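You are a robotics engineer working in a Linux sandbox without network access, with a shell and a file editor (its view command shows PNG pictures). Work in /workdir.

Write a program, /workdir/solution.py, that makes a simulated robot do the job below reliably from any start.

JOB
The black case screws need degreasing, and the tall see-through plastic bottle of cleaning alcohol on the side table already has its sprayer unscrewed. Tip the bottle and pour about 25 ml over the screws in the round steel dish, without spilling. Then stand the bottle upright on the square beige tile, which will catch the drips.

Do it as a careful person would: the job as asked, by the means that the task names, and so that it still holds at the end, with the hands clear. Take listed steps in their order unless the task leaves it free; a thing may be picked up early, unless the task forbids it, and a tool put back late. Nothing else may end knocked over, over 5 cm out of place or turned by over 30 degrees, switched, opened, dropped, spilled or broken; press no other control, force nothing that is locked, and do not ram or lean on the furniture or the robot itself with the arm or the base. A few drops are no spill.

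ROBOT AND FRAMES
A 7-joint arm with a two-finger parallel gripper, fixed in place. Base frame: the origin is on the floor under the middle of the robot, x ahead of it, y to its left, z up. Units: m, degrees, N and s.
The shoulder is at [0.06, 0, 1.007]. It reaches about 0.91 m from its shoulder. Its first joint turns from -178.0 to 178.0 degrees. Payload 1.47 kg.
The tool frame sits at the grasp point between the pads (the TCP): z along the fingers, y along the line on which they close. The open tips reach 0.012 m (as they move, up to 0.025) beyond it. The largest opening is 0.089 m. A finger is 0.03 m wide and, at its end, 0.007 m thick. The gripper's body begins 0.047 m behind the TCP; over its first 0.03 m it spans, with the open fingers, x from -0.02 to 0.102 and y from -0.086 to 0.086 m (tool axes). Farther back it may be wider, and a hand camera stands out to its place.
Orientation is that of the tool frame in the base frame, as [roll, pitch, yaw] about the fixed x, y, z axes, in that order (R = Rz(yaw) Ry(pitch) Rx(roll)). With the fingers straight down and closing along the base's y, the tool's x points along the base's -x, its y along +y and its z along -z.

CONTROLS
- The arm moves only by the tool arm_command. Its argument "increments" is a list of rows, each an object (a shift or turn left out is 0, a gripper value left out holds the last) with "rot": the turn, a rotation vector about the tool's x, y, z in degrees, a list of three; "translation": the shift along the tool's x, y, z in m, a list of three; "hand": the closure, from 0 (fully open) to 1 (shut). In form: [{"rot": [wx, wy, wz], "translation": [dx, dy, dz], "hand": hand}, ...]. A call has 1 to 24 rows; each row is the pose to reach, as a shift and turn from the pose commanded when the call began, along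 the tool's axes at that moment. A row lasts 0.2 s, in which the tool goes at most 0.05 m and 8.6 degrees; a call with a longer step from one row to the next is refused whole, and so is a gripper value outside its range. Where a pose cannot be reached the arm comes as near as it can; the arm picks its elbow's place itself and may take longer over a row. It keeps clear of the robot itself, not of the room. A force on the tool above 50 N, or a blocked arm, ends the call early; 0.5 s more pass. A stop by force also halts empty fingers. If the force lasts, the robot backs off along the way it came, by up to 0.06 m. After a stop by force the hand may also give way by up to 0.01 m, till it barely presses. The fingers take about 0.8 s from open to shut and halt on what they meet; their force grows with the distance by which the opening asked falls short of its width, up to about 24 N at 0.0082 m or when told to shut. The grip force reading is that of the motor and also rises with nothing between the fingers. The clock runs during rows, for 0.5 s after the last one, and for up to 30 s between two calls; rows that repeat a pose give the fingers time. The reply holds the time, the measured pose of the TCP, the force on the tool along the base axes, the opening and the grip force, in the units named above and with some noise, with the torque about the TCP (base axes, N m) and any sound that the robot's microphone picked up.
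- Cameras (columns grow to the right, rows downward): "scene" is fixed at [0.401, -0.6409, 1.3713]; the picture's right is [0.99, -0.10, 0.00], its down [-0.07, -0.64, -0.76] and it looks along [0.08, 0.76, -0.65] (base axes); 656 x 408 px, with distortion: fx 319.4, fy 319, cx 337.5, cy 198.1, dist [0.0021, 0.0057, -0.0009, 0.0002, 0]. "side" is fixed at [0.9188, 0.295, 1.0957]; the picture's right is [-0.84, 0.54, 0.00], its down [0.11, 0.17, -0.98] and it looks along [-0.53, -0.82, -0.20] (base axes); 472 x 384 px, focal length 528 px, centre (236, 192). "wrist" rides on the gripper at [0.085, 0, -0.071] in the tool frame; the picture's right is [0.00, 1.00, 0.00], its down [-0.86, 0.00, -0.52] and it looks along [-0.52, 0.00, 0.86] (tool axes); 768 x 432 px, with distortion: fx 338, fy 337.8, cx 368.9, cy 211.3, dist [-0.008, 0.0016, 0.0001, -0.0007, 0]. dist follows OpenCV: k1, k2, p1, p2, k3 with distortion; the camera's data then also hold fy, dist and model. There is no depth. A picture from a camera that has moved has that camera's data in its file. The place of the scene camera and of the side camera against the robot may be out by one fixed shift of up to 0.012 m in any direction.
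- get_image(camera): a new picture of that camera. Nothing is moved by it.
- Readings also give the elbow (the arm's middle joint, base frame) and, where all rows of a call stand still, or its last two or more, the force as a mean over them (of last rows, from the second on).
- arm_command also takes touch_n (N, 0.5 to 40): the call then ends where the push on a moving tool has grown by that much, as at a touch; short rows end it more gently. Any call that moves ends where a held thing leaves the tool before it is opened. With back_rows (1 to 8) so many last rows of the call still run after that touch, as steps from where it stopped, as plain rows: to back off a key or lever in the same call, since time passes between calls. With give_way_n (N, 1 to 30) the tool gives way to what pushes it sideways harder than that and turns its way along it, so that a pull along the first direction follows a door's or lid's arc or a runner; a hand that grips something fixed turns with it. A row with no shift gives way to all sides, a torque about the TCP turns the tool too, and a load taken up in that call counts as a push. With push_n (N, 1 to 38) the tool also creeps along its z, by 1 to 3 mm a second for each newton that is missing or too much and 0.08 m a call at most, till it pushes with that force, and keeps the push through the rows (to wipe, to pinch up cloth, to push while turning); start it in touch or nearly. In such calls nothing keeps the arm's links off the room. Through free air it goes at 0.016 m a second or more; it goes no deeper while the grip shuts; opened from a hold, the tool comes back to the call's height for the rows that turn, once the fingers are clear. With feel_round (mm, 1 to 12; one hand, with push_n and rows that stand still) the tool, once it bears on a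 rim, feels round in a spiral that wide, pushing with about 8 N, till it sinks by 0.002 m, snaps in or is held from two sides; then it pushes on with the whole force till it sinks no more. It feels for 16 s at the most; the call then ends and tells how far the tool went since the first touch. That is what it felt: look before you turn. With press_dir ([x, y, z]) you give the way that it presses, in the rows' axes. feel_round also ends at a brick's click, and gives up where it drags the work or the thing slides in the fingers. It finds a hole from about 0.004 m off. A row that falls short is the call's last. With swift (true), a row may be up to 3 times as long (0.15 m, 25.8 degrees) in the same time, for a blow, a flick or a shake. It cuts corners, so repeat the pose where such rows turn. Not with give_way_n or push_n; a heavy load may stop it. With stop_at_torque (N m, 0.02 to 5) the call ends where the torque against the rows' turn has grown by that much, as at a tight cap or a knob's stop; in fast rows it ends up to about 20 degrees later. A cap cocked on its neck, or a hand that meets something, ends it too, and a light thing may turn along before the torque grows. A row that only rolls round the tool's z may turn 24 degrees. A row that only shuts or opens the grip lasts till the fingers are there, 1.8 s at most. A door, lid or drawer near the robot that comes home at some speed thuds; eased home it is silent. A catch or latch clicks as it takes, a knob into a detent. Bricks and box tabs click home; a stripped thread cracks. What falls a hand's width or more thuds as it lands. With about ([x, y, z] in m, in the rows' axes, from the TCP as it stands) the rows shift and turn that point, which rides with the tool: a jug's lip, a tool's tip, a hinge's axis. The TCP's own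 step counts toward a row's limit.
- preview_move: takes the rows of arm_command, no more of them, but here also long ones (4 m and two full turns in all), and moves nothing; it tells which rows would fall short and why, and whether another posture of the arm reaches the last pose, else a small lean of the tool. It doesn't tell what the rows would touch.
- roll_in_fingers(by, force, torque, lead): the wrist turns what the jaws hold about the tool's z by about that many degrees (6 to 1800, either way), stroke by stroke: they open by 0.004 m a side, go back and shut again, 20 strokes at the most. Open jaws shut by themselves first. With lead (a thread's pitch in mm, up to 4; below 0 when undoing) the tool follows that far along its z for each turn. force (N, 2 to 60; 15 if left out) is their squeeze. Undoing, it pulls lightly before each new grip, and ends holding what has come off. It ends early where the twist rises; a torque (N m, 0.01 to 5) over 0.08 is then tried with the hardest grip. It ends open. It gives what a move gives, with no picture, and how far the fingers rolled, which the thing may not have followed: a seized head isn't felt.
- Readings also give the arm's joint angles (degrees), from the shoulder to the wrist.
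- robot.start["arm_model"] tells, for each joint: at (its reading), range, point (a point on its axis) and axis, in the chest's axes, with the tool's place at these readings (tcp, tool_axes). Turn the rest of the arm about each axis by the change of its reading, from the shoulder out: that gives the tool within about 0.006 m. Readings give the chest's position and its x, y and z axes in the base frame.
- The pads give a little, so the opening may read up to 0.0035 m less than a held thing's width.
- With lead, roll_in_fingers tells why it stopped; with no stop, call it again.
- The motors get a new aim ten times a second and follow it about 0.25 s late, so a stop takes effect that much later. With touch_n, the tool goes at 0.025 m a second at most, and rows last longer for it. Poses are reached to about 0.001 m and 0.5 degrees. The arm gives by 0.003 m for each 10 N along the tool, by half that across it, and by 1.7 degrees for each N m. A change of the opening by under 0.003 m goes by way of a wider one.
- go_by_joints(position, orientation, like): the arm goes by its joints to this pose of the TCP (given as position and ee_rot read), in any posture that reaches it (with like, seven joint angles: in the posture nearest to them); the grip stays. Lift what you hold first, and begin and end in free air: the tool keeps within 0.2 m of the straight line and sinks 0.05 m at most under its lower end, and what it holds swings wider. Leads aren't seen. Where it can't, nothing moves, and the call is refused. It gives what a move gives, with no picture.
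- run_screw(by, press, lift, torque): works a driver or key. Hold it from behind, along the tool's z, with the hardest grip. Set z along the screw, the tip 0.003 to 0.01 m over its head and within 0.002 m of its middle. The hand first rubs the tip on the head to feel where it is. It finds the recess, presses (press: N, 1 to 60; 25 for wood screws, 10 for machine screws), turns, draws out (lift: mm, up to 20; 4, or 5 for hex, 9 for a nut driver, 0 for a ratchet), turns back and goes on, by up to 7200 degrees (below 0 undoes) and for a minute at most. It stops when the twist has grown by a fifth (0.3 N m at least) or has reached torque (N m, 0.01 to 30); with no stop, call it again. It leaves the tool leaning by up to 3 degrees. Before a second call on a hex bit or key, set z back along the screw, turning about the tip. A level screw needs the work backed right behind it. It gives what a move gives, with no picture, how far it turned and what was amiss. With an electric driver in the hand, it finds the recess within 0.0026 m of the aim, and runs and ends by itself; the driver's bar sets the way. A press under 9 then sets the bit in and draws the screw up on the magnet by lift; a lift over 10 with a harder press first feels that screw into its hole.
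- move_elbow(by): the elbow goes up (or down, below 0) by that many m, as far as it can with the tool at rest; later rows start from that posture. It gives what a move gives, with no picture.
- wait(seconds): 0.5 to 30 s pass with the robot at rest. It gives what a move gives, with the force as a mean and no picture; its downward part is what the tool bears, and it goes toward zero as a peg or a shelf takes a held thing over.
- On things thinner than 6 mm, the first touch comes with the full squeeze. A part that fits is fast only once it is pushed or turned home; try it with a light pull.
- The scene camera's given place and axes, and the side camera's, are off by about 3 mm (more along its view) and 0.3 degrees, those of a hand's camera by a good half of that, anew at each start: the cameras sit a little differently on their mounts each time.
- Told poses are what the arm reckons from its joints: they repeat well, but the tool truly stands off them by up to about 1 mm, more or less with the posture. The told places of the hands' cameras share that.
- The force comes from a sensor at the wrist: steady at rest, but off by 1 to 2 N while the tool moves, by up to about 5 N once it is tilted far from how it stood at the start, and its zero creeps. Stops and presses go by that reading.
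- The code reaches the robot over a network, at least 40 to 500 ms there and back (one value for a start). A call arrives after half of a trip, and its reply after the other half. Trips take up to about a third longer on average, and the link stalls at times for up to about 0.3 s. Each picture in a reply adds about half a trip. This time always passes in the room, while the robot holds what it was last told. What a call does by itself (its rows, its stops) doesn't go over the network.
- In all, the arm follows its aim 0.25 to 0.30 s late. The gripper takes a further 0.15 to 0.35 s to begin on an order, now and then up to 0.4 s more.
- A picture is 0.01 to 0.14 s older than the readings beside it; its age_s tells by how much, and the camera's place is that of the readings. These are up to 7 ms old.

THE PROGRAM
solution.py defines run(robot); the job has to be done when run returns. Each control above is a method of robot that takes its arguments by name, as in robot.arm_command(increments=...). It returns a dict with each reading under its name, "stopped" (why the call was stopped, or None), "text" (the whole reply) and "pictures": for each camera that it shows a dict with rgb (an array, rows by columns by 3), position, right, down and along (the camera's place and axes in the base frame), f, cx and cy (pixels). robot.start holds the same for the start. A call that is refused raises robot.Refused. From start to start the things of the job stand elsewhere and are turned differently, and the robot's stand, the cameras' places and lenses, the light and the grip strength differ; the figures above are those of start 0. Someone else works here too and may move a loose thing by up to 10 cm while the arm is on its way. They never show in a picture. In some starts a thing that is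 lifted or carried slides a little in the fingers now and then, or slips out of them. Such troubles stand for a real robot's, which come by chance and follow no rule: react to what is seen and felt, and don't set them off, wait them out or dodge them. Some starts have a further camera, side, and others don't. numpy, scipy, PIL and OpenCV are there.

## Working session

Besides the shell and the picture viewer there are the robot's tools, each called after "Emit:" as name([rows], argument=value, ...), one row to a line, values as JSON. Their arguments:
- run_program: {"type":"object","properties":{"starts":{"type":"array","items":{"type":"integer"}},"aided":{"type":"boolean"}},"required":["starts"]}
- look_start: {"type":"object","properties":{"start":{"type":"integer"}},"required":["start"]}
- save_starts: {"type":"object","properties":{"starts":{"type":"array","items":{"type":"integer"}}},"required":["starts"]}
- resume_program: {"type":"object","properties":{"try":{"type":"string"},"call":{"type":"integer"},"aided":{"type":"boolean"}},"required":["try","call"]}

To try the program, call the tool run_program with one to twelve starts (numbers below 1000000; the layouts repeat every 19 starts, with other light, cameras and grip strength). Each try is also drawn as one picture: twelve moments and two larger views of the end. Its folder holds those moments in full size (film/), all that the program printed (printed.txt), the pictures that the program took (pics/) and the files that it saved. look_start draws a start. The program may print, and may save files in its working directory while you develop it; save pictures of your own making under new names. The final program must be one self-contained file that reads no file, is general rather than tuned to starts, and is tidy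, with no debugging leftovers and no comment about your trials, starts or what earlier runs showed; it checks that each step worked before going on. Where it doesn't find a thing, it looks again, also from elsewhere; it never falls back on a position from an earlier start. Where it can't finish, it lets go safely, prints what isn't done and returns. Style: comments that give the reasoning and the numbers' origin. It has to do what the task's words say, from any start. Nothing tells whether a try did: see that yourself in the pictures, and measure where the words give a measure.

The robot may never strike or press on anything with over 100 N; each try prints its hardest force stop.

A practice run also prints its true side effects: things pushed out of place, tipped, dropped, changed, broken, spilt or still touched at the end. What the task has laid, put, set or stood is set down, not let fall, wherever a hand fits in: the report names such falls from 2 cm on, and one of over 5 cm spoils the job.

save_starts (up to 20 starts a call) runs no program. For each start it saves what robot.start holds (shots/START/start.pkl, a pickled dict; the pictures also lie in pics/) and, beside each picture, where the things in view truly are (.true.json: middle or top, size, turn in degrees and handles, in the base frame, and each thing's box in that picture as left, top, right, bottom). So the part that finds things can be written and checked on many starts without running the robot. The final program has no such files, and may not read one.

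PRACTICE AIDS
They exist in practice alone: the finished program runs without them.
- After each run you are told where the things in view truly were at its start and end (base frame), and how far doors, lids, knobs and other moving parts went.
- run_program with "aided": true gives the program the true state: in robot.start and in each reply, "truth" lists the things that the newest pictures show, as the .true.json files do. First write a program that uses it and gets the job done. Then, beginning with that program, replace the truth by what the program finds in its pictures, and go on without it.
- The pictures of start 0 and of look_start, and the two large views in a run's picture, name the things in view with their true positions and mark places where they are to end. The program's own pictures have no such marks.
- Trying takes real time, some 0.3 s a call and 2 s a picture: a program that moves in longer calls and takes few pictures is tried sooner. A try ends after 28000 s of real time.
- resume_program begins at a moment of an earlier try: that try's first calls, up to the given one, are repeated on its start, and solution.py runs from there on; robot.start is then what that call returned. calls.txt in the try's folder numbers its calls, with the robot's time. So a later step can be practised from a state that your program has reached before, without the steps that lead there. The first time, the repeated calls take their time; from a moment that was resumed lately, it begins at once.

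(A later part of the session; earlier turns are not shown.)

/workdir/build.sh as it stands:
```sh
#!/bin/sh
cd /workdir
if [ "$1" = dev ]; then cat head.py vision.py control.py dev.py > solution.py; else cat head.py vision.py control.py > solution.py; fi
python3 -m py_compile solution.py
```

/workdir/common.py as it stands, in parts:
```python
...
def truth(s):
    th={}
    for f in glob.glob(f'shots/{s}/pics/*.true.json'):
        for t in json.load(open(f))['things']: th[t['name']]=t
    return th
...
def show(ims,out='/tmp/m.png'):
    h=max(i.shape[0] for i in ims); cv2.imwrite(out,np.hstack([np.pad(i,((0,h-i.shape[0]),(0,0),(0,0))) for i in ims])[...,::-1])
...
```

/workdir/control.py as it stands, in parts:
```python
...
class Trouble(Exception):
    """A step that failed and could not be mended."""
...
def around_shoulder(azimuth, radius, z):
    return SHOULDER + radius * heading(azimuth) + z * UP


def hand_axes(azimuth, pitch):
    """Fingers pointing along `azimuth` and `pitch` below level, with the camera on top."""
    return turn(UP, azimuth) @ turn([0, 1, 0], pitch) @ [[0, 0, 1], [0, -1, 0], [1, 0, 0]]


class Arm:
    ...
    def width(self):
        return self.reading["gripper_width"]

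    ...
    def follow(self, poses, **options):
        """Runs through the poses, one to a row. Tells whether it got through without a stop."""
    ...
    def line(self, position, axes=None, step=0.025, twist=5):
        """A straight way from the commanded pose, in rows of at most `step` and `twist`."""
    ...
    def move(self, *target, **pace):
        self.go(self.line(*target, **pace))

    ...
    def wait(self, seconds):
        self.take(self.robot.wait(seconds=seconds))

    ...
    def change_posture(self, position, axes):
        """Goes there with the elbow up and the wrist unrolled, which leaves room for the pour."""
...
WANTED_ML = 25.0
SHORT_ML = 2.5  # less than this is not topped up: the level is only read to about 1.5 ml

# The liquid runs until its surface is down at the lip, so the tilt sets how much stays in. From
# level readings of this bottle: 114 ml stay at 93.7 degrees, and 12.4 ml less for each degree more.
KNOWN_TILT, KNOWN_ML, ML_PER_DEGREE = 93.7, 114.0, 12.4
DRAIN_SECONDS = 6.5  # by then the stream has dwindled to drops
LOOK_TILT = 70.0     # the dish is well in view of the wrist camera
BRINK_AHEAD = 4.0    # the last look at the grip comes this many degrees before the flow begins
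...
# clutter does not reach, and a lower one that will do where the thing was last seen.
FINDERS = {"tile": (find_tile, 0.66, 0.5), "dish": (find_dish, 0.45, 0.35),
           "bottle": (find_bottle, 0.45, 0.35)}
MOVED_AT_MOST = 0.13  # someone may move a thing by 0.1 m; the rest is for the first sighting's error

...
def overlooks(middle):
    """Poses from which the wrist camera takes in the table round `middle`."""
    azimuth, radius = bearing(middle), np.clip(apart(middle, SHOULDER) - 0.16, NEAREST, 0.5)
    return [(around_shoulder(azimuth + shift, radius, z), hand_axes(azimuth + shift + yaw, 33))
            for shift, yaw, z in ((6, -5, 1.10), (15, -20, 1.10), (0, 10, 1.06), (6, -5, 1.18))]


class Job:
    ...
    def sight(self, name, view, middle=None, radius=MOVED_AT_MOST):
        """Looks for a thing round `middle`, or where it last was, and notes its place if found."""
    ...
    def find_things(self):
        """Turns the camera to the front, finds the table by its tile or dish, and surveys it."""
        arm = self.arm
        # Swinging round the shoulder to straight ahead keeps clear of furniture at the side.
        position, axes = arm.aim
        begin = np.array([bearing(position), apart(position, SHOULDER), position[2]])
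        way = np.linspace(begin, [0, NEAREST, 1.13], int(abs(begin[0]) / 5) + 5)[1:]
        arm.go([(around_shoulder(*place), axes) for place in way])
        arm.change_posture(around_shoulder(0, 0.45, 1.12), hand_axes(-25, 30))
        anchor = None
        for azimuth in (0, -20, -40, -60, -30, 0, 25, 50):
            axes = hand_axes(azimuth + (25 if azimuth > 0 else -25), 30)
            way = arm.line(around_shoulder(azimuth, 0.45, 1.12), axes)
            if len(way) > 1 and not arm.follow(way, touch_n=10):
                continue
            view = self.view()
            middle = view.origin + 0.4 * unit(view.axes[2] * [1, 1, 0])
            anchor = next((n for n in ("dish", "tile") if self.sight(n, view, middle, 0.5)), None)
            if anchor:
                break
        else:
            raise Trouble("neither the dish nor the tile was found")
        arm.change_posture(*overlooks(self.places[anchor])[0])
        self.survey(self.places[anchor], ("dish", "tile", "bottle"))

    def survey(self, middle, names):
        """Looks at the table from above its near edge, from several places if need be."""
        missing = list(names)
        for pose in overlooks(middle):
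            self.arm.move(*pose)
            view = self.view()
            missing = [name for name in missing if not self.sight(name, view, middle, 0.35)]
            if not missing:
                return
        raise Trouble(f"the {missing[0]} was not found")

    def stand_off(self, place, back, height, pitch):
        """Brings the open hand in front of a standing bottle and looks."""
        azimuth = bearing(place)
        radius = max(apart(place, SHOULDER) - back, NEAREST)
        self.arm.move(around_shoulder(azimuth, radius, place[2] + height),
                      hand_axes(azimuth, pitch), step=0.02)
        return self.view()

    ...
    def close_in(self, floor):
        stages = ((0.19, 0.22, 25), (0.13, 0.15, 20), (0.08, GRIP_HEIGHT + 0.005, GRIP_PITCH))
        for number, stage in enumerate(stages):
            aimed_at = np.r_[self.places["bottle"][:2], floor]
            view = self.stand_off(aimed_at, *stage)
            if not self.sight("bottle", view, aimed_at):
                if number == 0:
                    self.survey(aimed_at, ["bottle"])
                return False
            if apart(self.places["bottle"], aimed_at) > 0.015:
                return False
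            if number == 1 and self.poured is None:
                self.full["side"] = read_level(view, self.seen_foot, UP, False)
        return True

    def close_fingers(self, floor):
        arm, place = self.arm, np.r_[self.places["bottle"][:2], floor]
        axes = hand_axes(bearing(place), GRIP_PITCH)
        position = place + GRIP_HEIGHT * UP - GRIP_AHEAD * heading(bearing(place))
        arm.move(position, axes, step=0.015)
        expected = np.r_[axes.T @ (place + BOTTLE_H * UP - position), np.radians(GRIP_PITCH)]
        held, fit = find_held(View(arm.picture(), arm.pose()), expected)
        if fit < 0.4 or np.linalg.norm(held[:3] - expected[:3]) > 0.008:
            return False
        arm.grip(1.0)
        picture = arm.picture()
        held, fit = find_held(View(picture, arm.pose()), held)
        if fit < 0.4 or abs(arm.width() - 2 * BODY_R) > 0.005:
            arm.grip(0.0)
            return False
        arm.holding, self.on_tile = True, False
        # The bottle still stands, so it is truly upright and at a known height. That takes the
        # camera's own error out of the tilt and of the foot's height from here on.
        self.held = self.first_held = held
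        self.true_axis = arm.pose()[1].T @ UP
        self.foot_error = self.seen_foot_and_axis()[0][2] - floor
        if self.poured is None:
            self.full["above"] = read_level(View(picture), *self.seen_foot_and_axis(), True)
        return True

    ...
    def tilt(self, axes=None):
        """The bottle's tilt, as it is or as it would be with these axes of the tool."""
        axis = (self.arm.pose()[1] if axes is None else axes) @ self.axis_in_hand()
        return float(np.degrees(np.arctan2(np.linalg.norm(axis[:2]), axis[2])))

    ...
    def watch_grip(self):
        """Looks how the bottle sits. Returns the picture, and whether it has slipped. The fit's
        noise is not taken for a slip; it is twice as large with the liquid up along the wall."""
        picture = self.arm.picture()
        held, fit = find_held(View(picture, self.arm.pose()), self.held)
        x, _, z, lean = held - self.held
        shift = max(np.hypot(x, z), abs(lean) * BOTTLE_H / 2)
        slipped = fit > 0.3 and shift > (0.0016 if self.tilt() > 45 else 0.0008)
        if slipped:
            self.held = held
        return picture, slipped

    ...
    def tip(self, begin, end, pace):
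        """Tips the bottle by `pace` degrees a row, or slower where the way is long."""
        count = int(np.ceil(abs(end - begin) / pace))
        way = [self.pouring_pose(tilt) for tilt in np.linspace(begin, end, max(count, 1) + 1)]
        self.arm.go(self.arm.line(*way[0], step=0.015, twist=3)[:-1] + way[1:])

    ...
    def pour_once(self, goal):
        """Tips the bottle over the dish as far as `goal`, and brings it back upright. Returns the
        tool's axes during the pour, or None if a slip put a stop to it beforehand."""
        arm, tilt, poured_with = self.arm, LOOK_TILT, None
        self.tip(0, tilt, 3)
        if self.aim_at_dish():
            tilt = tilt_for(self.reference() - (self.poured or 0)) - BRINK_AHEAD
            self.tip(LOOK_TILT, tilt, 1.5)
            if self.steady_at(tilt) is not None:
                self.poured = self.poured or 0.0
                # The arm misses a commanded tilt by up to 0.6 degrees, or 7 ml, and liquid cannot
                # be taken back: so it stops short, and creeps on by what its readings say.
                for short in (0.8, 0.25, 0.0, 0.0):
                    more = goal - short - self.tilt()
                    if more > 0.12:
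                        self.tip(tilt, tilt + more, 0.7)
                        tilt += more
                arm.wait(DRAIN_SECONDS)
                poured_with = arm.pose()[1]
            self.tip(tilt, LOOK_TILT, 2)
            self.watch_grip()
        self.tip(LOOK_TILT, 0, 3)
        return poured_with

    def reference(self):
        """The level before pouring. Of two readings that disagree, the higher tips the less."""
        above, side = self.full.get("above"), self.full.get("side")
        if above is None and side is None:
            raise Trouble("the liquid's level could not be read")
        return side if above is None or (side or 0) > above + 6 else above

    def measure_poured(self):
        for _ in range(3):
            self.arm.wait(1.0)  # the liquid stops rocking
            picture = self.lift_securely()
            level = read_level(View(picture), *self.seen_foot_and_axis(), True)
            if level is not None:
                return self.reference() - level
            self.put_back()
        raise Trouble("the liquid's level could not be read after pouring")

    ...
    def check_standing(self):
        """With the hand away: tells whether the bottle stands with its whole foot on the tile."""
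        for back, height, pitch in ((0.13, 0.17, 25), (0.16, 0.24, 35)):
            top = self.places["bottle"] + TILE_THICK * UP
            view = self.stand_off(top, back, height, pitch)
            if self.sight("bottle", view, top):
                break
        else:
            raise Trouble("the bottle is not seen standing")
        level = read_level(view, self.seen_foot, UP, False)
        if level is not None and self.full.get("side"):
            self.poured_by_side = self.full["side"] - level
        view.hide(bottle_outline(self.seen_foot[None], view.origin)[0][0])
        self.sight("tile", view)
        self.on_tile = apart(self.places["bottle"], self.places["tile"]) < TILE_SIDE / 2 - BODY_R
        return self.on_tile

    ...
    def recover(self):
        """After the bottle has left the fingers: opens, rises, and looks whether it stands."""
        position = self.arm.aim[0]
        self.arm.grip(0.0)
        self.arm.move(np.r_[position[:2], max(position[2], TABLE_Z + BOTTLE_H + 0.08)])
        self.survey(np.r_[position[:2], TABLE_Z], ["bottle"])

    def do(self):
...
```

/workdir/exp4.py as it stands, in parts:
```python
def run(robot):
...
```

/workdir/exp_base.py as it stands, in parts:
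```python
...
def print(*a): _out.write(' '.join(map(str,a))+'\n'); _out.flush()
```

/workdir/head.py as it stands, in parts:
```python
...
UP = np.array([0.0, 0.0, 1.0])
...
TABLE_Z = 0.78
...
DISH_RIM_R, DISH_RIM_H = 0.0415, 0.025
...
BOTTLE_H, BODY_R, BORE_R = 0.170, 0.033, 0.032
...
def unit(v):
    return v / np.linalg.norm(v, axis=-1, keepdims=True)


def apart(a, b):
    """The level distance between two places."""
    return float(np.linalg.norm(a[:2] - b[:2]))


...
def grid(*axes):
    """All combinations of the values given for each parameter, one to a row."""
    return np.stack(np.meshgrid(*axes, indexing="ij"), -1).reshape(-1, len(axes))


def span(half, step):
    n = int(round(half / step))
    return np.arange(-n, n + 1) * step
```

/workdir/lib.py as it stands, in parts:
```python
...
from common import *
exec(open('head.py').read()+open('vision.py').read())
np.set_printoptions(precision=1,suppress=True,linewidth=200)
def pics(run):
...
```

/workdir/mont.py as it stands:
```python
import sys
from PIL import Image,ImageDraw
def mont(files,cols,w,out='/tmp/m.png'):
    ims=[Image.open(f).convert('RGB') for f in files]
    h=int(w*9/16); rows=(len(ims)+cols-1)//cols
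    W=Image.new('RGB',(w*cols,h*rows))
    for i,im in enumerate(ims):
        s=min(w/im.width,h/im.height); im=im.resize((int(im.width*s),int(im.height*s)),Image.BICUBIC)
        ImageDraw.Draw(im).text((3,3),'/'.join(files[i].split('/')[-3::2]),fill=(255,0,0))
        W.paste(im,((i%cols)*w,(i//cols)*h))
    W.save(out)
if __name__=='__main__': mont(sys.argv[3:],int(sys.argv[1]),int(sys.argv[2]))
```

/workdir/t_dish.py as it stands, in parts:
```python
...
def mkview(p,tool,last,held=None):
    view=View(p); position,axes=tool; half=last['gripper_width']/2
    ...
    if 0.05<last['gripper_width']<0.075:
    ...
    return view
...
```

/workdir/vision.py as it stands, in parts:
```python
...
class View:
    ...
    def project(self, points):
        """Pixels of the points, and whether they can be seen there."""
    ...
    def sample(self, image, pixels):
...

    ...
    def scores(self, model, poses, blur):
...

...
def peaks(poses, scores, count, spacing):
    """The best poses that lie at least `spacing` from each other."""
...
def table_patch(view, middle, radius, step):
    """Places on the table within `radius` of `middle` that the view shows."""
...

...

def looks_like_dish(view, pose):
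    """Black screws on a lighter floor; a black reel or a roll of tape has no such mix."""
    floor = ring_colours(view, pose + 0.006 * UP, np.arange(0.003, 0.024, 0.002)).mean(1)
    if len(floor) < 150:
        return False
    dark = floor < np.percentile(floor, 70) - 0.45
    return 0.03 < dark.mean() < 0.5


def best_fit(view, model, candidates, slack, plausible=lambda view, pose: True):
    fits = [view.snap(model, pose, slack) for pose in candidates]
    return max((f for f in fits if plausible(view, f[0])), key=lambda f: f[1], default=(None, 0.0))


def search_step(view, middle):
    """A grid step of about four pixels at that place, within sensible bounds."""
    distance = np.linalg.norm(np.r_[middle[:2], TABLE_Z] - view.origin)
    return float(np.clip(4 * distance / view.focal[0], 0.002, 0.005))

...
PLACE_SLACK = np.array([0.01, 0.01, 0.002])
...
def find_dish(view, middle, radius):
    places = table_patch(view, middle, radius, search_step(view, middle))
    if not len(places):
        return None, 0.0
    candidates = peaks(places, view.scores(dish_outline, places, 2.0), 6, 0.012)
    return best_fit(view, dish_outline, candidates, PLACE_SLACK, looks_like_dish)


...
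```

```bash
cd /workdir && python3 - <<'EOF'
import re
v=open('vision.py').read()
a=v.index('def looks_like_dish'); b=v.index('def best_fit')
v=v[:a]+'''def looks_like_dish(view, pose):
    """Black screws lie apart on a floor that is not black itself. A reel, a roll of tape or a bend
    of cable can match the outline, but not this. A screw covers about 65 square millimetres."""
    side = span(0.024, 0.001)
    offsets = grid(side, side, [0.007])
    pixels, seen = view.project(pose + offsets)
    seen &= np.linalg.norm(offsets[:, :2], axis=1) < 0.024
    if seen.sum() < 600:
        return False
    light = view.sample(view.log[..., 1], pixels)
    floor = np.median(light[seen])
    dark = (seen & (light < floor - 0.3)).reshape(len(side), -1).astype(np.uint8)
    areas = cv2.connectedComponentsWithStats(dark)[2][1:, cv2.CC_STAT_AREA]
    screws = areas[(areas >= 20) & (areas < 200)]
    return len(screws) > 1 and screws.sum() > 130 and floor > np.median(view.log[..., 1]) - 1.1


'''+v[b:]
v=v.replace('''    candidates = peaks(places, view.scores(dish_outline, places, 2.0), 6, 0.012)
    return best_fit(view, dish_outline, candidates, PLACE_SLACK, looks_like_dish)
''','''    candidates = peaks(places, view.scores(dish_outline, places, 2.0), 16, 0.012)
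    pose, fit = best_fit(view, dish_outline, candidates, PLACE_SLACK, looks_like_dish)
    if pose is None:
        return None, 0.0
    # The table's height tells the distance better than the size of a shiny rim does.
    ray = pose + DISH_RIM_H / 2 * UP - view.origin
    return pose + ray * (TABLE_Z - pose[2]) / ray[2], fit
''')
open('vision.py','w').write(v)
EOF
cat > t_dish4.py <<'EOF'
from t_dish import *
def job(run):
    s=int(run.split('start')[1]); out=[]
    D=np.array(truth(s%19)['screw dish']['centre'])
    for i,(who,p,tool,K,last) in enumerate(pics(run)):
        w=who.split('>')
        if not any(x in w for x in('find_things','aim_at_dish','survey','search_for_dish','steady_at')): continue
        if 'screw dish' in K: D=np.array(K['screw dish']['centre'])
        view=mkview(p,tool,last)
        if w[-2]=='find_things': pose,fit=find_dish(view,view.origin + 0.4 * unit(view.axes[2] * [1, 1, 0]),0.5); tag='F'
        elif 'survey' in w: pose,fit=find_dish(view,D,0.35); tag='S'
        else: pose,fit=find_dish(view,D,0.3 if run[-2:] in('15','18') else 0.13); tag='A' if 'aim_at_dish' in w else 'B'
        out.append(tag+('-' if pose is None else '%.2f/%.0f'%(fit,1e3*apart(pose,D))))
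    return run+' '+' '.join(out)
if __name__=='__main__':
    runs=[d.split('/')[-1] for d in sorted(glob.glob('runs/00[678]*'))]
    with Pool(2) as P: print('\n'.join(P.map(job,runs)))
EOF
time python3 t_dish4.py; python3 mont.py 2 768 runs/008_start21/pics/02[03]*_wrist.png 2>/dev/null; ls runs/008_start21/pics
```

```text
006_start3 F0.64/6 S0.80/3 A0.55/1
006_start6 F0.58/3 S0.70/2 A0.54/2
007_start1 F0.57/2 S0.79/4 A0.52/1 A0.51/1 A0.47/1
007_start4 F0.27/877 F0.39/601 F0.61/3 S0.77/2 A0.70/3 A0.66/4 A0.57/4 A0.60/3 A0.60/3
007_start6 F0.58/2 S0.75/1 A0.53/1
007_start7 F0.68/2 S0.80/1 A0.62/2
008_start14 F0.57/4 S0.78/1 A0.52/2 B-
008_start15 F0.37/808 S- A- A- A- A- A- A- B-
008_start16 F0.52/4 S0.79/4 A0.46/1 B0.08/52
008_start17 F0.59/7 S0.79/4 A0.57/2 B0.19/66 A0.58/1 B0.16/64
008_start18 F0.35/811 S- A- A- A- A- A- A- B-
008_start19 F0.59/2 S0.81/4 A0.50/1 B- B-
008_start20 F0.59/3 S0.73/3 A0.60/3 B-
008_start21 F0.57/3 S0.74/1 A0.52/1 B-
008_start22 F0.64/1 S0.81/2 A0.54/3 B0.22/55
008_start23 F0.26/865 F0.41/607 F0.58/1 S0.63/2 S0.51/2 A0.53/1 A0.50/3 B- A0.49/4 B0.13/38
000_scene.json
000_scene.png
000_side.json
000_side.png
000_wrist.json
000_wrist.png
004_wrist.json
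004_wrist.png
007_wrist.json
007_wrist.png
010_wrist.json
010_wrist.png
012_wrist.json
012_wrist.png
015_wrist.json
015_wrist.png
017_wrist.json
017_wrist.png
020_wrist.json
020_wrist.png
022_wrist.json
022_wrist.png
025_wrist.json
025_wrist.png
029_wrist.json
029_wrist.png
037_wrist.json
037_wrist.png
040_wrist.json
040_wrist.png
043_wrist.json
043_wrist.png
047_wrist.json
047_wrist.png
050_wrist.json
050_wrist.png
053_wrist.json
053_wrist.png
060_wrist.json
060_wrist.png
real	1m5.525s
user	2m0.529s
sys	0m1.915s
```

```bash
cd /workdir && cat > /tmp/a.py <<'EOF'
import sys; sys.path.insert(0,'/workdir')
from t_dish import *
ims=[]
for run in('008_start15','008_start18'):
    who,p,tool,K,last=next(pics(run)); view=mkview(p,tool,last); D=np.array(truth(int(run[-2:]))['screw dish']['centre']); D[2]=TABLE_Z
    mid=view.origin + 0.4 * unit(view.axes[2] * [1, 1, 0]); print(apart(mid,D),search_step(view,mid),view.project(D[None]),view.project(D[None]+.08*UP))
    places=table_patch(view,mid,.5,search_step(view,mid)); sc=view.scores(dish_outline,places,2.0)
    near=np.linalg.norm(places-D,axis=1)<0.012; print(near.sum(),sc[near].max() if near.any() else 0,np.round([sc[np.all(places==c,1)][0]*100 for c in peaks(places,sc,16,.012)]))
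    im=p['rgb'].copy(); im[view.free==0]//=2; ims.append(im)
show(ims)
EOF
python3 /tmp/a.py
```

```text
0.5122813584108754 0.005 (array([[658.5, 371. ]]), array([ True])) (array([[718.1, 365.5]]), array([ True]))
0 0 [39. 38. 37. 37. 37. 37. 36. 35. 35. 35. 33. 33. 33. 32. 32. 32.]
0.5377652068263107 0.005 (array([[706.5, 315.5]]), array([ True])) (array([[770., 300.]]), array([False]))
0 0 [52. 45. 44. 39. 38. 37. 36. 36. 36. 35. 35. 35. 34. 34. 34. 34.]
```

View /tmp/m.png

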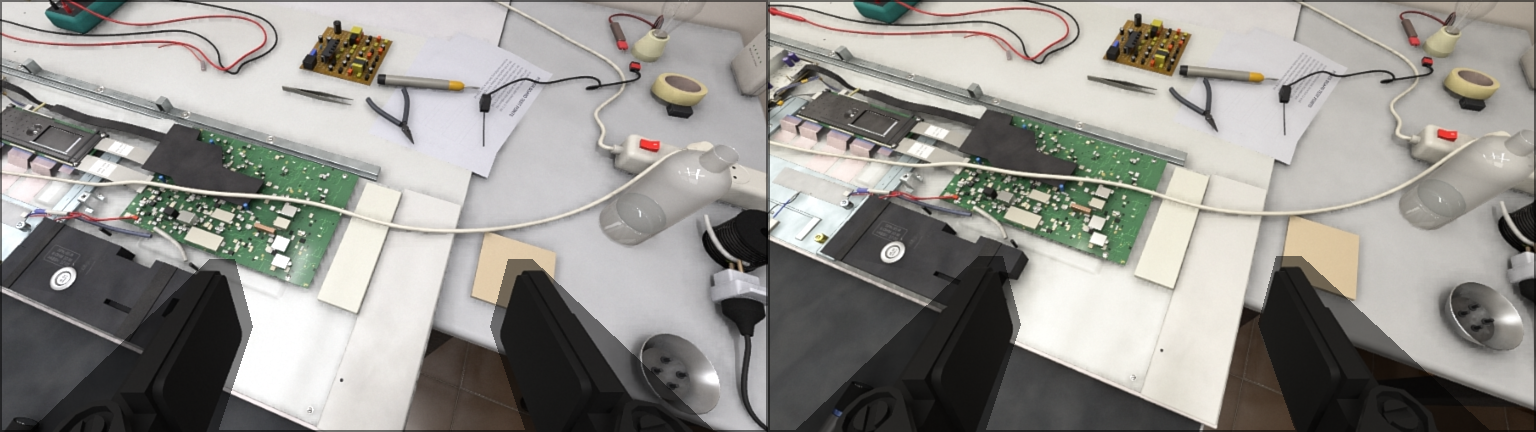

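```bash
cd /workdir && python3 - <<'EOF'
c=open('control.py').read()
def rep(a,b):
    global c
    assert c.count(a)==1,(c.count(a),a)
    c=c.replace(a,b)
rep('''SHORT_ML = 2.5  # less than this is not topped up: the level is only read to about 1.5 ml
''','''SHORT_ML = 3.0  # less than this is not topped up: it is twice the noise of a level reading
''')
rep('''# level readings of this bottle: 114 ml stay at 93.7 degrees, and 12.4 ml less for each degree more.
KNOWN_TILT, KNOWN_ML, ML_PER_DEGREE = 93.7, 114.0, 12.4
DRAIN_SECONDS = 6.5  # by then the stream has dwindled to drops
''','''# this bottle's level: 113.5 ml stay at 93.8 degrees, and 12.4 ml less for each degree more.
KNOWN_TILT, KNOWN_ML, ML_PER_DEGREE = 93.8, 113.5, 12.4
DRAIN_SECONDS = 7.5  # by then the stream has dwindled to drops
''')
rep('''"dish": (find_dish, 0.45, 0.35),''','''"dish": (find_dish, 0.48, 0.35),''')
a=c.index('        anchor = None\n'); b=c.index('    def stand_off')
c=c[:a]+'''        for azimuth in (0, -20, -40, -60, -30, 0, 25, 50):
            axes = hand_axes(azimuth + (25 if azimuth > 0 else -25), 30)
            way = arm.line(around_shoulder(azimuth, 0.45, 1.12), axes)
            if len(way) > 1 and not arm.follow(way, touch_n=10):
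                continue
            view = self.view()
            middle = view.origin + 0.3 * unit(view.axes[2] * [1, 1, 0])
            if self.sight("dish", view, middle, 0.6) or self.sight("tile", view, middle, 0.6):
                # A sighting from afar only says where to look; the survey has to find all anew.
                _, anchor = self.places.popitem()
                arm.change_posture(*overlooks(anchor)[0])
                if self.survey(anchor, ("dish", "tile", "bottle")):
                    return
                self.places.clear()
        raise Trouble("the dish, the tile and the bottle were not all found")

    def survey(self, middle, names):
        """Looks at the table from above its near edge, from several places if need be. Tells
        whether all the named things were seen."""
        for pose in overlooks(middle):
            self.arm.move(*pose)
            view = self.view()
            names = [name for name in names if not self.sight(name, view, middle, 0.35)]
            if not names:
                return True
        return False

'''+c[b:]
rep('''                if number == 0:
                    self.survey(aimed_at, ["bottle"])
                return False
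''','''                if number == 0 and not self.survey(aimed_at, ["bottle"]):
                    raise Trouble("the bottle was not found again")
                return False
''')
rep('''            if number == 1 and self.poured is None:
''','''            # A wrist that has rolled over on the way would run out of range while pouring.
            if number == 0 and abs(self.arm.reading["joint angles"][4]) > 90:
                self.arm.change_posture(*self.arm.aim)
            if number == 1 and self.poured is None:
''')
rep('''        self.survey(np.r_[position[:2], TABLE_Z], ["bottle"])
''','''        if not self.survey(np.r_[position[:2], TABLE_Z], ["bottle"]):
            raise Trouble("the bottle is not seen standing")
''')
rep('''        if fit < 0.4 or np.linalg.norm(held[:3] - expected[:3]) > 0.008:''','''        if fit < HELD_FIT or np.linalg.norm(held[:3] - expected[:3]) > 0.008:''')
rep('''        if fit < 0.4 or abs(arm.width() - 2 * BODY_R) > 0.005:''','''        if fit < HELD_FIT or abs(arm.width() - 2 * BODY_R) > 0.005:''')
rep('''slipped = fit > 0.3 and''','''slipped = fit > HELD_FIT and''')
rep('''MOVED_AT_MOST =''','''HELD_FIT = 0.3        # between the fingers there is nothing else to take for the bottle
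MOVED_AT_MOST =''')
a=c.index("                # The arm misses a commanded"); b=c.index("                arm.wait(DRAIN_SECONDS)")
c=c[:a]+'''                # The loaded arm misses a commanded tilt by a few tenths of a degree, and liquid
                # cannot be taken back: so it stops short, and goes on by what its readings say.
                # It follows rows of over a degree to 0.1, but may ignore those of under half of one.
                for short in (1.4, 0.0):
                    more = goal - short - self.tilt()
                    self.tip(tilt, tilt + more, 2.2)
                    tilt += more
'''+c[b:]
rep('''        """The level before pouring. Of two readings that disagree, the higher tips the less."""
        above, side = self.full.get("above"), self.full.get("side")
        if above is None and side is None:
            raise Trouble("the liquid's level could not be read")
        return side if above is None or (side or 0) > above + 6 else above
''','''        """The level before pouring. Of two readings that disagree, the higher tips the less."""
        levels = [level for level in self.full.values() if level is not None]
        if not levels:
            raise Trouble("the liquid's level could not be read")
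        return float(np.mean(levels)) if np.ptp(levels) < 6 else max(levels)
''')
rep('''        if level is not None and self.full.get("side"):
            self.poured_by_side = self.full["side"] - level
''','''        if level is not None:
            print(f"The level, seen from the side, is down by {self.reference() - level:.1f} ml.")
''')
open('control.py','w').write(c)
EOF
./build.sh dev
```

```text
(no output)
```

Emit:
run_program(starts=[34,37,42,24,27,28,29,30,31,32])

```text
start 34: the program ran to its end; ended at 89 s after 48 calls; force stops 0; side effects: none; picture: runs/010_start34/film.png
truly, at the start (base frame, m): spray bottle middle [0.537, -0.424, 0.865], turned 135.0 degrees; screw dish middle [0.368, -0.322, 0.793], turned 55.0 degrees; ceramic tile middle [0.544, -0.233, 0.784], turned 135.0 degrees; television cord middle [0.857, 0.111, 0.81]
truly, at the end (base frame, m): spray bottle middle [0.547, -0.235, 0.873], turned 154.0 degrees; screw dish middle [0.368, -0.322, 0.793], turned 55.0 degrees; ceramic tile middle [0.544, -0.233, 0.784], turned 135.0 degrees; black plug middle [0.374, -0.446, 0.801], turned -45.0 degrees; black mains lead middle [0.29, -0.416, 0.787]; travel adaptor middle [0.409, -0.481, 0.807], turned -45.0 degrees; appliance connector middle [0.293, -0.484, 0.785], turned 135.0 degrees; wire reel middle [0.448, -0.538, 0.806], turned 145.0 degrees; power strip switch middle [0.618, -0.523, 0.826], turned to -12.0 degrees (shut -12.0, open 12.0); television plug middle [0.573, -0.563, 0.838], turned 131.0 degrees; power strip middle [0.543, -0.589, 0.801], turned 131.0 degrees
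truly, parts that move: power strip switch turns from -12 (shut) to 12 (open) degrees: -12 at the start, -12 to -12 on the way, -12 at the end; pliers handle turns from 0 (shut) to 14 (open) degrees: -0 at the start, -0 to -0 on the way, -0 at the end
The level, seen from the side, is down by 22.6 ml.
Poured 24.1 ml of the 25 ml asked for; the bottle stands on the tile.

start 37: the program ran to its end; ended at 79 s after 46 calls; force stops 0; side effects: none; picture: runs/010_start37/film.png
truly, at the start (base frame, m): spray bottle middle [0.537, -0.495, 0.865], turned 135.0 degrees; screw dish middle [0.392, -0.429, 0.793], turned 45.0 degrees; ceramic tile middle [0.544, -0.304, 0.784], turned 135.0 degrees
truly, at the end (base frame, m): spray bottle middle [0.547, -0.304, 0.873], turned 149.0 degrees; screw dish middle [0.392, -0.429, 0.793], turned 45.0 degrees; ceramic tile middle [0.544, -0.304, 0.784], turned 135.0 degrees; back cover screw middle [0.382, -0.438, 0.79], turned 45.0 degrees; black plug middle [0.374, -0.517, 0.801], turned -45.0 degrees; black mains lead middle [0.29, -0.487, 0.787]; travel adaptor middle [0.409, -0.552, 0.807], turned -45.0 degrees; appliance connector middle [0.293, -0.555, 0.785], turned 135.0 degrees; wire reel middle [0.448, -0.609, 0.806], turned 145.0 degrees; power strip switch middle [0.618, -0.594, 0.826], turned to -12.0 degrees (shut -12.0, open 12.0); television plug middle [0.573, -0.633, 0.838], turned 131.0 degrees
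truly, parts that move: power strip switch turns from -12 (shut) to 12 (open) degrees: -12 at the start, -12 to -12 on the way, -12 at the end; pliers handle turns from 0 (shut) to 14 (open) degrees: -0 at the start, -0 to -0 on the way, -0 at the end
The level, seen from the side, is down by 25.5 ml.
Poured 26.2 ml of the 25 ml asked for; the bottle stands on the tile.

start 42: the program ran to its end; ended at 114 s after 49 calls; force stops 0; side effects: none; picture: runs/010_start42/film.png
truly, at the start (base frame, m): spray bottle middle [0.13, -0.88, 0.865], turned 90.0 degrees; screw dish middle [0.091, -0.691, 0.793], turned 68.0 degrees; ceramic tile middle [0.27, -0.75, 0.784], turned 90.0 degrees
truly, at the end (base frame, m): spray bottle middle [0.271, -0.751, 0.873], turned 105.0 degrees; screw dish middle [0.091, -0.691, 0.793], turned 68.0 degrees; ceramic tile middle [0.27, -0.75, 0.784], turned 90.0 degrees; back cover screw middle [0.078, -0.686, 0.79], turned 68.0 degrees; back cover screw middle [0.086, -0.704, 0.79], turned 68.0 degrees; black plug middle [-0.001, -0.78, 0.801], turned -90.0 degrees; black mains lead middle [-0.039, -0.699, 0.787]; travel adaptor middle [-0.001, -0.829, 0.807], turned -90.0 degrees; appliance connector middle [-0.085, -0.75, 0.785], turned 90.0 degrees; wire reel middle [-0.014, -0.897, 0.806], turned 100.0 degrees; power strip switch middle [0.117, -1.007, 0.826], turned to -12.0 degrees (shut -12.0, open 12.0); television plug middle [0.057, -1.003, 0.838], turned 86.0 degrees
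truly, parts that move: spray head slides from 0 (shut) to 5 (open) mm: -0 at the start, -0 to -0 on the way, -0 at the end; torch button slides from 0 (shut) to 2 (open) mm: -0 at the start, -0 to -0 on the way, -0 at the end; power strip switch turns from -12 (shut) to 12 (open) degrees: -12 at the start, -12 to -12 on the way, -12 at the end; pliers handle turns from 0 (shut) to 14 (open) degrees: -0 at the start, -0 to -0 on the way, -0 at the end
The level, seen from the side, is down by 20.6 ml.
Poured 22.7 ml of the 25 ml asked for; the bottle stands on the tile.

start 24: the program ran to its end; ended at 84 s after 46 calls; force stops 0; side effects: none; picture: runs/010_start24/film.png
truly, at the start (base frame, m): spray bottle middle [0.679, -0.495, 0.865], turned 135.0 degrees; screw dish middle [0.535, -0.376, 0.793], turned 108.0 degrees; ceramic tile middle [0.686, -0.304, 0.784], turned 135.0 degrees; black mains lead middle [0.432, -0.487, 0.787]; back cover screw middle [0.521, -0.381, 0.79], turned 108.0 degrees; appliance connector middle [0.435, -0.555, 0.785], turned 135.0 degrees; back cover screw middle [0.53, -0.363, 0.79], turned 108.0 degrees; black plug middle [0.515, -0.517, 0.801], turned -45.0 degrees; back cover screw middle [0.539, -0.389, 0.79], turned 108.0 degrees; back cover screw middle [0.548, -0.372, 0.79], turned 108.0 degrees
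truly, at the end (base frame, m): spray bottle middle [0.688, -0.304, 0.873], turned 149.0 degrees; screw dish middle [0.535, -0.376, 0.793], turned 108.0 degrees; ceramic tile middle [0.686, -0.304, 0.784], turned 135.0 degrees; black plug middle [0.515, -0.517, 0.801], turned -45.0 degrees; black mains lead middle [0.432, -0.487, 0.787]; travel adaptor middle [0.55, -0.552, 0.807], turned -45.0 degrees; appliance connector middle [0.435, -0.555, 0.785], turned 135.0 degrees; wire reel middle [0.589, -0.609, 0.806], turned 145.0 degrees; power strip switch middle [0.759, -0.594, 0.826], turned to -12.0 degrees (shut -12.0, open 12.0); television plug middle [0.714, -0.633, 0.838], turned 131.0 degrees
truly, parts that move: power strip switch turns from -12 (shut) to 12 (open) degrees: -12 at the start, -12 to -12 on the way, -12 at the end; pliers handle turns from 0 (shut) to 14 (open) degrees: -0 at the start, -0 to -0 on the way, -0 at the end
The level, seen from the side, is down by 27.2 ml.
Poured 27.6 ml of the 25 ml asked for; the bottle stands on the tile.

start 27: the program ran to its end; ended at 81 s after 46 calls; force stops 0; side effects: none; picture: runs/010_start27/film.png
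truly, at the start (base frame, m): spray bottle middle [0.643, -0.53, 0.865], turned 135.0 degrees; screw dish middle [0.575, -0.466, 0.793], turned 45.0 degrees; ceramic tile middle [0.651, -0.339, 0.784], turned 135.0 degrees; black mains lead middle [0.396, -0.522, 0.787]; black plug middle [0.48, -0.552, 0.801], turned -45.0 degrees; appliance connector middle [0.399, -0.59, 0.785], turned 135.0 degrees; back cover screw middle [0.565, -0.456, 0.79], turned 45.0 degrees; back cover screw middle [0.565, -0.476, 0.79], turned 46.0 degrees; travel adaptor middle [0.515, -0.587, 0.807], turned -45.0 degrees; back cover screw middle [0.585, -0.456, 0.79], turned 46.0 degrees; back cover screw middle [0.585, -0.476, 0.79], turned 46.0 degrees
truly, at the end (base frame, m): spray bottle middle [0.653, -0.34, 0.873], turned 148.0 degrees; screw dish middle [0.575, -0.466, 0.793], turned 45.0 degrees; ceramic tile middle [0.651, -0.339, 0.784], turned 135.0 degrees; back cover screw middle [0.565, -0.456, 0.79], turned 45.0 degrees; black plug middle [0.48, -0.552, 0.801], turned -45.0 degrees; black mains lead middle [0.396, -0.522, 0.787]; travel adaptor middle [0.515, -0.587, 0.807], turned -45.0 degrees; appliance connector middle [0.399, -0.59, 0.785], turned 135.0 degrees; wire reel middle [0.554, -0.644, 0.806], turned 145.0 degrees; power strip switch middle [0.724, -0.63, 0.826], turned to -12.0 degrees (shut -12.0, open 12.0); television plug middle [0.679, -0.669, 0.838], turned 131.0 degrees
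truly, parts that move: power strip switch turns from -12 (shut) to 12 (open) degrees: -12 at the start, -12 to -12 on the way, -12 at the end; pliers handle turns from 0 (shut) to 14 (open) degrees: -0 at the start, -0 to -0 on the way, -0 at the end
The level, seen from the side, is down by 24.8 ml.
Poured 26.6 ml of the 25 ml asked for; the bottle stands on the tile.

start 28: the program ran to its end; ended at 123 s after 63 calls; force stops 0; side effects: none; picture: runs/010_start28/film.png
truly, at the start (base frame, m): spray bottle middle [0.537, -0.424, 0.865], turned 135.0 degrees; screw dish middle [0.466, -0.312, 0.793], turned -143.0 degrees; ceramic tile middle [0.544, -0.233, 0.784], turned 135.0 degrees; black mains lead middle [0.29, -0.416, 0.787]; black plug middle [0.374, -0.446, 0.801], turned -45.0 degrees; appliance connector middle [0.293, -0.484, 0.785], turned 135.0 degrees; travel adaptor middle [0.409, -0.481, 0.807], turned -45.0 degrees; back cover screw middle [0.455, -0.32, 0.79], turned -143.0 degrees; back cover screw middle [0.458, -0.301, 0.79], turned -143.0 degrees; back cover screw middle [0.474, -0.323, 0.79], turned -143.0 degrees; back cover screw middle [0.477, -0.303, 0.79], turned -143.0 degrees; wire reel middle [0.448, -0.538, 0.806], turned 145.0 degrees
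truly, at the end (base frame, m): spray bottle middle [0.545, -0.234, 0.873], turned 151.0 degrees; screw dish middle [0.466, -0.312, 0.793], turned -143.0 degrees; ceramic tile middle [0.544, -0.233, 0.784], turned 135.0 degrees; back cover screw middle [0.458, -0.301, 0.79], turned -143.0 degrees; back cover screw middle [0.455, -0.32, 0.79], turned -143.0 degrees; back cover screw middle [0.474, -0.323, 0.79], turned -143.0 degrees; black plug middle [0.374, -0.446, 0.801], turned -45.0 degrees; black mains lead middle [0.29, -0.416, 0.787]; travel adaptor middle [0.409, -0.481, 0.807], turned -45.0 degrees; appliance connector middle [0.293, -0.484, 0.785], turned 135.0 degrees; wire reel middle [0.448, -0.538, 0.806], turned 145.0 degrees; power strip switch middle [0.618, -0.523, 0.826], turned to -12.0 degrees (shut -12.0, open 12.0); television plug middle [0.573, -0.563, 0.838], turned 131.0 degrees; power strip middle [0.543, -0.589, 0.801], turned 131.0 degrees
truly, parts that move: power strip switch turns from -12 (shut) to 12 (open) degrees: -12 at the start, -12 to -12 on the way, -12 at the end; pliers handle turns from 0 (shut) to 14 (open) degrees: -0 at the start, -0 to -0 on the way, -0 at the end
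The level, seen from the side, is down by 25.4 ml.
Poured 25.9 ml of the 25 ml asked for; the bottle stands on the tile.

start 29: the program ran to its end; ended at 90 s after 46 calls; force stops 0; side effects: none; picture: runs/010_start29/film.png
truly, at the start (base frame, m): spray bottle middle [0.608, -0.424, 0.865], turned 135.0 degrees; screw dish middle [0.512, -0.344, 0.793], turned 79.0 degrees; ceramic tile middle [0.615, -0.233, 0.784], turned 135.0 degrees; back cover screw middle [0.515, -0.33, 0.79], turned 79.0 degrees
truly, at the end (base frame, m): spray bottle middle [0.617, -0.233, 0.873], turned 151.0 degrees; screw dish middle [0.512, -0.344, 0.793], turned 79.0 degrees; ceramic tile middle [0.615, -0.233, 0.784], turned 135.0 degrees; black plug middle [0.445, -0.446, 0.801], turned -45.0 degrees; black mains lead middle [0.361, -0.416, 0.787]; travel adaptor middle [0.48, -0.481, 0.807], turned -45.0 degrees; appliance connector middle [0.364, -0.484, 0.785], turned 135.0 degrees; wire reel middle [0.518, -0.538, 0.806], turned 145.0 degrees; power strip switch middle [0.689, -0.523, 0.826], turned to -12.0 degrees (shut -12.0, open 12.0); television plug middle [0.644, -0.563, 0.838], turned 131.0 degrees
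truly, parts that move: power strip switch turns from -12 (shut) to 12 (open) degrees: -12 at the start, -12 to -12 on the way, -12 at the end; pliers handle turns from 0 (shut) to 14 (open) degrees: -0 at the start, -0 to -0 on the way, -0 at the end
The level, seen from the side, is down by 25.7 ml.
Poured 25.6 ml of the 25 ml asked for; the bottle stands on the tile.

start 30: the program ran to its end; ended at 98 s after 46 calls; force stops 0; side effects: none; picture: runs/010_start30/film.png
truly, at the start (base frame, m): spray bottle middle [0.608, -0.495, 0.865], turned 135.0 degrees; screw dish middle [0.494, -0.416, 0.793], turned -72.0 degrees; ceramic tile middle [0.615, -0.304, 0.784], turned 135.0 degrees; back cover screw middle [0.489, -0.402, 0.79], turned -72.0 degrees; back cover screw middle [0.48, -0.42, 0.79], turned -72.0 degrees; back cover screw middle [0.507, -0.411, 0.79], turned -72.0 degrees; back cover screw middle [0.498, -0.429, 0.79], turned -72.0 degrees; black mains lead middle [0.361, -0.487, 0.787]; black plug middle [0.445, -0.517, 0.801], turned -45.0 degrees; travel adaptor middle [0.48, -0.552, 0.807], turned -45.0 degrees; appliance connector middle [0.364, -0.555, 0.785], turned 135.0 degrees
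truly, at the end (base frame, m): spray bottle middle [0.617, -0.305, 0.873], turned 151.0 degrees; screw dish middle [0.494, -0.416, 0.793], turned -72.0 degrees; ceramic tile middle [0.615, -0.304, 0.784], turned 135.0 degrees; black plug middle [0.445, -0.517, 0.801], turned -45.0 degrees; black mains lead middle [0.361, -0.487, 0.787]; travel adaptor middle [0.48, -0.552, 0.807], turned -45.0 degrees; appliance connector middle [0.364, -0.555, 0.785], turned 135.0 degrees; wire reel middle [0.518, -0.609, 0.806], turned 145.0 degrees; power strip switch middle [0.689, -0.594, 0.826], turned to -12.0 degrees (shut -12.0, open 12.0); television plug middle [0.644, -0.633, 0.838], turned 131.0 degrees
truly, parts that move: power strip switch turns from -12 (shut) to 12 (open) degrees: -12 at the start, -12 to -12 on the way, -12 at the end; pliers handle turns from 0 (shut) to 14 (open) degrees: -0 at the start, -0 to -0 on the way, -0 at the end
The level, seen from the side, is down by 23.8 ml.
Poured 24.3 ml of the 25 ml asked for; the bottle stands on the tile.

start 31: the program ran to its end; ended at 90 s after 46 calls; force stops 0; side effects: none; picture: runs/010_start31/film.png
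truly, at the start (base frame, m): spray bottle middle [0.643, -0.46, 0.865], turned 135.0 degrees; screw dish middle [0.541, -0.329, 0.793], turned -137.0 degrees; ceramic tile middle [0.651, -0.269, 0.784], turned 135.0 degrees
truly, at the end (base frame, m): spray bottle middle [0.652, -0.27, 0.873], turned 150.0 degrees; screw dish middle [0.541, -0.329, 0.793], turned -137.0 degrees; ceramic tile middle [0.651, -0.269, 0.784], turned 135.0 degrees; back cover screw middle [0.531, -0.319, 0.79], turned -137.0 degrees; black plug middle [0.48, -0.481, 0.801], turned -45.0 degrees; black mains lead middle [0.396, -0.451, 0.787]; travel adaptor middle [0.515, -0.516, 0.807], turned -45.0 degrees; appliance connector middle [0.399, -0.52, 0.785], turned 135.0 degrees; wire reel middle [0.554, -0.574, 0.806], turned 145.0 degrees; power strip switch middle [0.724, -0.559, 0.826], turned to -12.0 degrees (shut -12.0, open 12.0); television plug middle [0.679, -0.598, 0.838], turned 131.0 degrees
truly, parts that move: power strip switch turns from -12 (shut) to 12 (open) degrees: -12 at the start, -12 to -12 on the way, -12 at the end; pliers handle turns from 0 (shut) to 14 (open) degrees: -0 at the start, -0 to -0 on the way, -0 at the end
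The level, seen from the side, is down by 26.7 ml.
Poured 26.8 ml of the 25 ml asked for; the bottle stands on the tile.

start 32: the program ran to its end; ended at 95 s after 46 calls; force stops 0; side effects: none; picture: runs/010_start32/film.png
truly, at the start (base frame, m): spray bottle middle [0.537, -0.424, 0.865], turned 135.0 degrees; screw dish middle [0.394, -0.317, 0.793], turned -109.0 degrees; ceramic tile middle [0.544, -0.233, 0.784], turned 135.0 degrees; back cover screw middle [0.381, -0.313, 0.79], turned -109.0 degrees; back cover screw middle [0.399, -0.304, 0.79], turned -109.0 degrees; back cover screw middle [0.389, -0.331, 0.79], turned -109.0 degrees; back cover screw middle [0.407, -0.322, 0.79], turned -109.0 degrees; black plug middle [0.374, -0.446, 0.801], turned -45.0 degrees; black mains lead middle [0.29, -0.416, 0.787]; travel adaptor middle [0.409, -0.481, 0.807], turned -45.0 degrees; appliance connector middle [0.293, -0.484, 0.785], turned 135.0 degrees; wire reel middle [0.448, -0.538, 0.806], turned 145.0 degrees; television plug middle [0.573, -0.563, 0.838], turned 131.0 degrees; power strip switch middle [0.618, -0.523, 0.826], turned to -12.0 degrees (shut -12.0, open 12.0)
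truly, at the end (base frame, m): spray bottle middle [0.549, -0.233, 0.873], turned 151.0 degrees; screw dish middle [0.394, -0.317, 0.793], turned -109.0 degrees; ceramic tile middle [0.544, -0.233, 0.784], turned 135.0 degrees; black plug middle [0.374, -0.446, 0.801], turned -45.0 degrees; black mains lead middle [0.29, -0.416, 0.787]; travel adaptor middle [0.409, -0.481, 0.807], turned -45.0 degrees; appliance connector middle [0.293, -0.484, 0.785], turned 135.0 degrees; wire reel middle [0.448, -0.538, 0.806], turned 145.0 degrees; power strip switch middle [0.618, -0.523, 0.826], turned to -12.0 degrees (shut -12.0, open 12.0); television plug middle [0.573, -0.563, 0.838], turned 131.0 degrees; power strip middle [0.543, -0.589, 0.801], turned 131.0 degrees
truly, parts that move: power strip switch turns from -12 (shut) to 12 (open) degrees: -12 at the start, -12 to -12 on the way, -12 at the end; pliers handle turns from 0 (shut) to 14 (open) degrees: -0 at the start, -0 to -0 on the way, -0 at the end
The level, seen from the side, is down by 22.4 ml.
Poured 23.6 ml of the 25 ml asked for; the bottle stands on the tile.
```

```bash
cd /workdir && python3 brief.py 010 | cut -c1-600; grep -E "stand_off|close_in 0|tip|tilt" runs/010_start42/notes.txt | grep -v PIC | cut -c1-160
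```

```text
010_start24 d.59 d.77 t.79 b.54 b.64 b.67 L136.7 b.63 h(87,2,14.8°,0.55) GRIP h(87,2,14.9°,0.63) L138.0 d.6 T93.47 L109.7 t.79 b.71 L110.2 t.8 | j3 8 38 j4 146 j5 1 61 j6 -65
010_start27 d.62 d.72 t.85 b.59 b.61 b.61 L140.1 b.64 h(84,3,14.8°,0.51) GRIP h(84,3,14.8°,0.59) L138.0 d.52 T93.79 L112.5 t.88 b.68 L114.2 t.53 | j3 1 36 j4 149 j5 1 81 j6 -67
010_start28 d.66 d.83 t.85 b.62 b.62 b.66 L139.8 b.69 h(84,0,14.7°,0.59) GRIP h(84,0,14.6°,0.62) L138.4 d.54 T93.55 L118.6 d.54 T93.82 L113.2 t.88 b.72 L113.7 t.6 | j3 -1 29 j4 175 j5 -3 55 j6 -88
010_start29 d.58 d.74 t.76 b.52 b.64 b.64 L137.8 b.65 h(88,2,15.5°,0.49) GRIP h(88,3,15.1°,0.63) L137.8 d.53 T93.76 L112.2 t.75 b.66 L112.1 t.67 | j3 1 31 j4 165 j5 -2 56 j6 -77
010_start30 d.59 d.78 t.84 b.54 b.61 b.66 L140.3 b.65 h(88,3,15.3°,0.53) GRIP h(88,4,15.1°,0.61) L137.3 d.53 T92.55 h(85,3,16.1°,0.62) T93.06 L114.4 t.87 b.72 L115.0 t.59 | j3 8 35 j4 159 j5 1 60 j6 -71
010_start31 d.55 d.7 t.77 b.52 b.66 b.66 L136.2 b.67 h(86,3,14.9°,0.52) GRIP h(85,2,14.9°,0.52) L137.8 d.56 T94.00 L110.2 t.81 b.7 L110.3 t.72 | j3 5 34 j4 156 j5 0 58 j6 -71
010_start32 d.67 d.84 t.9 b.58 b.59 b.64 L139.3 b.51 h(87,1,14.6°,0.57) GRIP h(87,1,14.6°,0.63) L138.4 d.48 T93.58 L115.2 t.87 b.72 L116.5 t.95 | j3 2 25 j4 175 j5 -2 56 j6 -87
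010_start34 d.64 d.84 t.9 b.69 b.69 b.69 L139.0 b.72 h(86,2,14.9°,0.59) GRIP h(86,3,14.8°,0.59) L137.9 h(84,2,16.8°,0.54) d.48 T92.16 h(90,4,16.9°,0.59) T93.79 L114.3 t.83 h(84,3,18.7°,0.63) b.77 L115.8 t.82 | j3 3 25 j4 175 j5 -2 56 j6 -80
010_start37 d.63 d.78 t.78 b.57 b.69 b.66 L137.4 b.73 h(84,2,14.9°,0.57) GRIP h(83,2,15.0°,0.62) L137.6 d.58 T94.01 L111.2 t.83 b.73 L112.0 t.54 | j3 6 32 j4 170 j5 -2 56 j6 -82
010_start42 d.4 t.5 d.36 t.85 d.58 t.82 b.59 b.68 b.67 L138.0 b.52 h(83,4,15.2°,0.56) GRIP h(83,4,15.3°,0.58) L137.0 d.69 T93.68 L114.8 t.86 h(80,3,18.5°,0.72) b.68 L116.9 t.57 | j3 -53 27 j4 128 j5 5 144 j6 -49
10 pick_up>close_in>stand_off 15 t 31.9 [0.116, -0.6918, 1.0002] F [-1.8, 0.1, 2.1] w 0.0888 [-104   26   27  117   21  -28  -27] 
12 pick_up>close_in>stand_off 5 t 35.1 [0.1208, -0.7525, 0.9301] F [-2.4, -0.5, 2.1] w 0.0888 [-101   46   25  101   13  -37  -27] 
14 pick_up>close_in>stand_off 4 t 38.3 [0.1241, -0.8016, 0.8697] F [-2.8, -0.2, 2.6] w 0.0888 [-98  65  23  82   6 -40 -25] 
22 pour>pour_once>tip 24 t 55.8 [0.1859, -0.7024, 0.896] F [-1.4, 0.4, -0.3] w 0.0652 [-39  49 -38  91 104  -7  12] 
25 pour>pour_once>tip 12 t 62.1 [0.1877, -0.7091, 0.8724] F [-2.3, -0.2, 0.1] w 0.0652 [-33  55 -52  93 138  14  -1] 
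   ## tilt 87.35
   ## tilt 87.35
27 pour>pour_once>tip 3 t 64.6 [0.1859, -0.7091, 0.8641] F [-2.1, -0.4, 0.2] w 0.0652 [-34  55 -53  95 143  19  -2] 
   ## tilt 92.62
28 pour>pour_once>tip 1 t 65.7 [0.1864, -0.7094, 0.8647] F [-1.9, -0.5, 0.6] w 0.0652 [-34  55 -53  95 144  20  -2] 
30 pour>pour_once>tip 13 t 77.6 [0.1874, -0.7097, 0.8967] F [-0.9, 0.5, 0.3] w 0.0648 [-41  49 -35  90 100  -7  14] 
32 pour>pour_once>tip 24 t 84.5 [0.1296, -0.8781, 0.9214] F [-3.0, -0.1, 1.2] w 0.0648 [-88  74  12  50  11 -19 -22] 
   ## tilt 93.68
48 check_standing>stand_off 4 t 113.6 [0.2374, -0.6262, 0.9586] F [-2.2, -0.3, 2.5] w 0.0888 [-92  24  23 128  11 -37 -16] 
```

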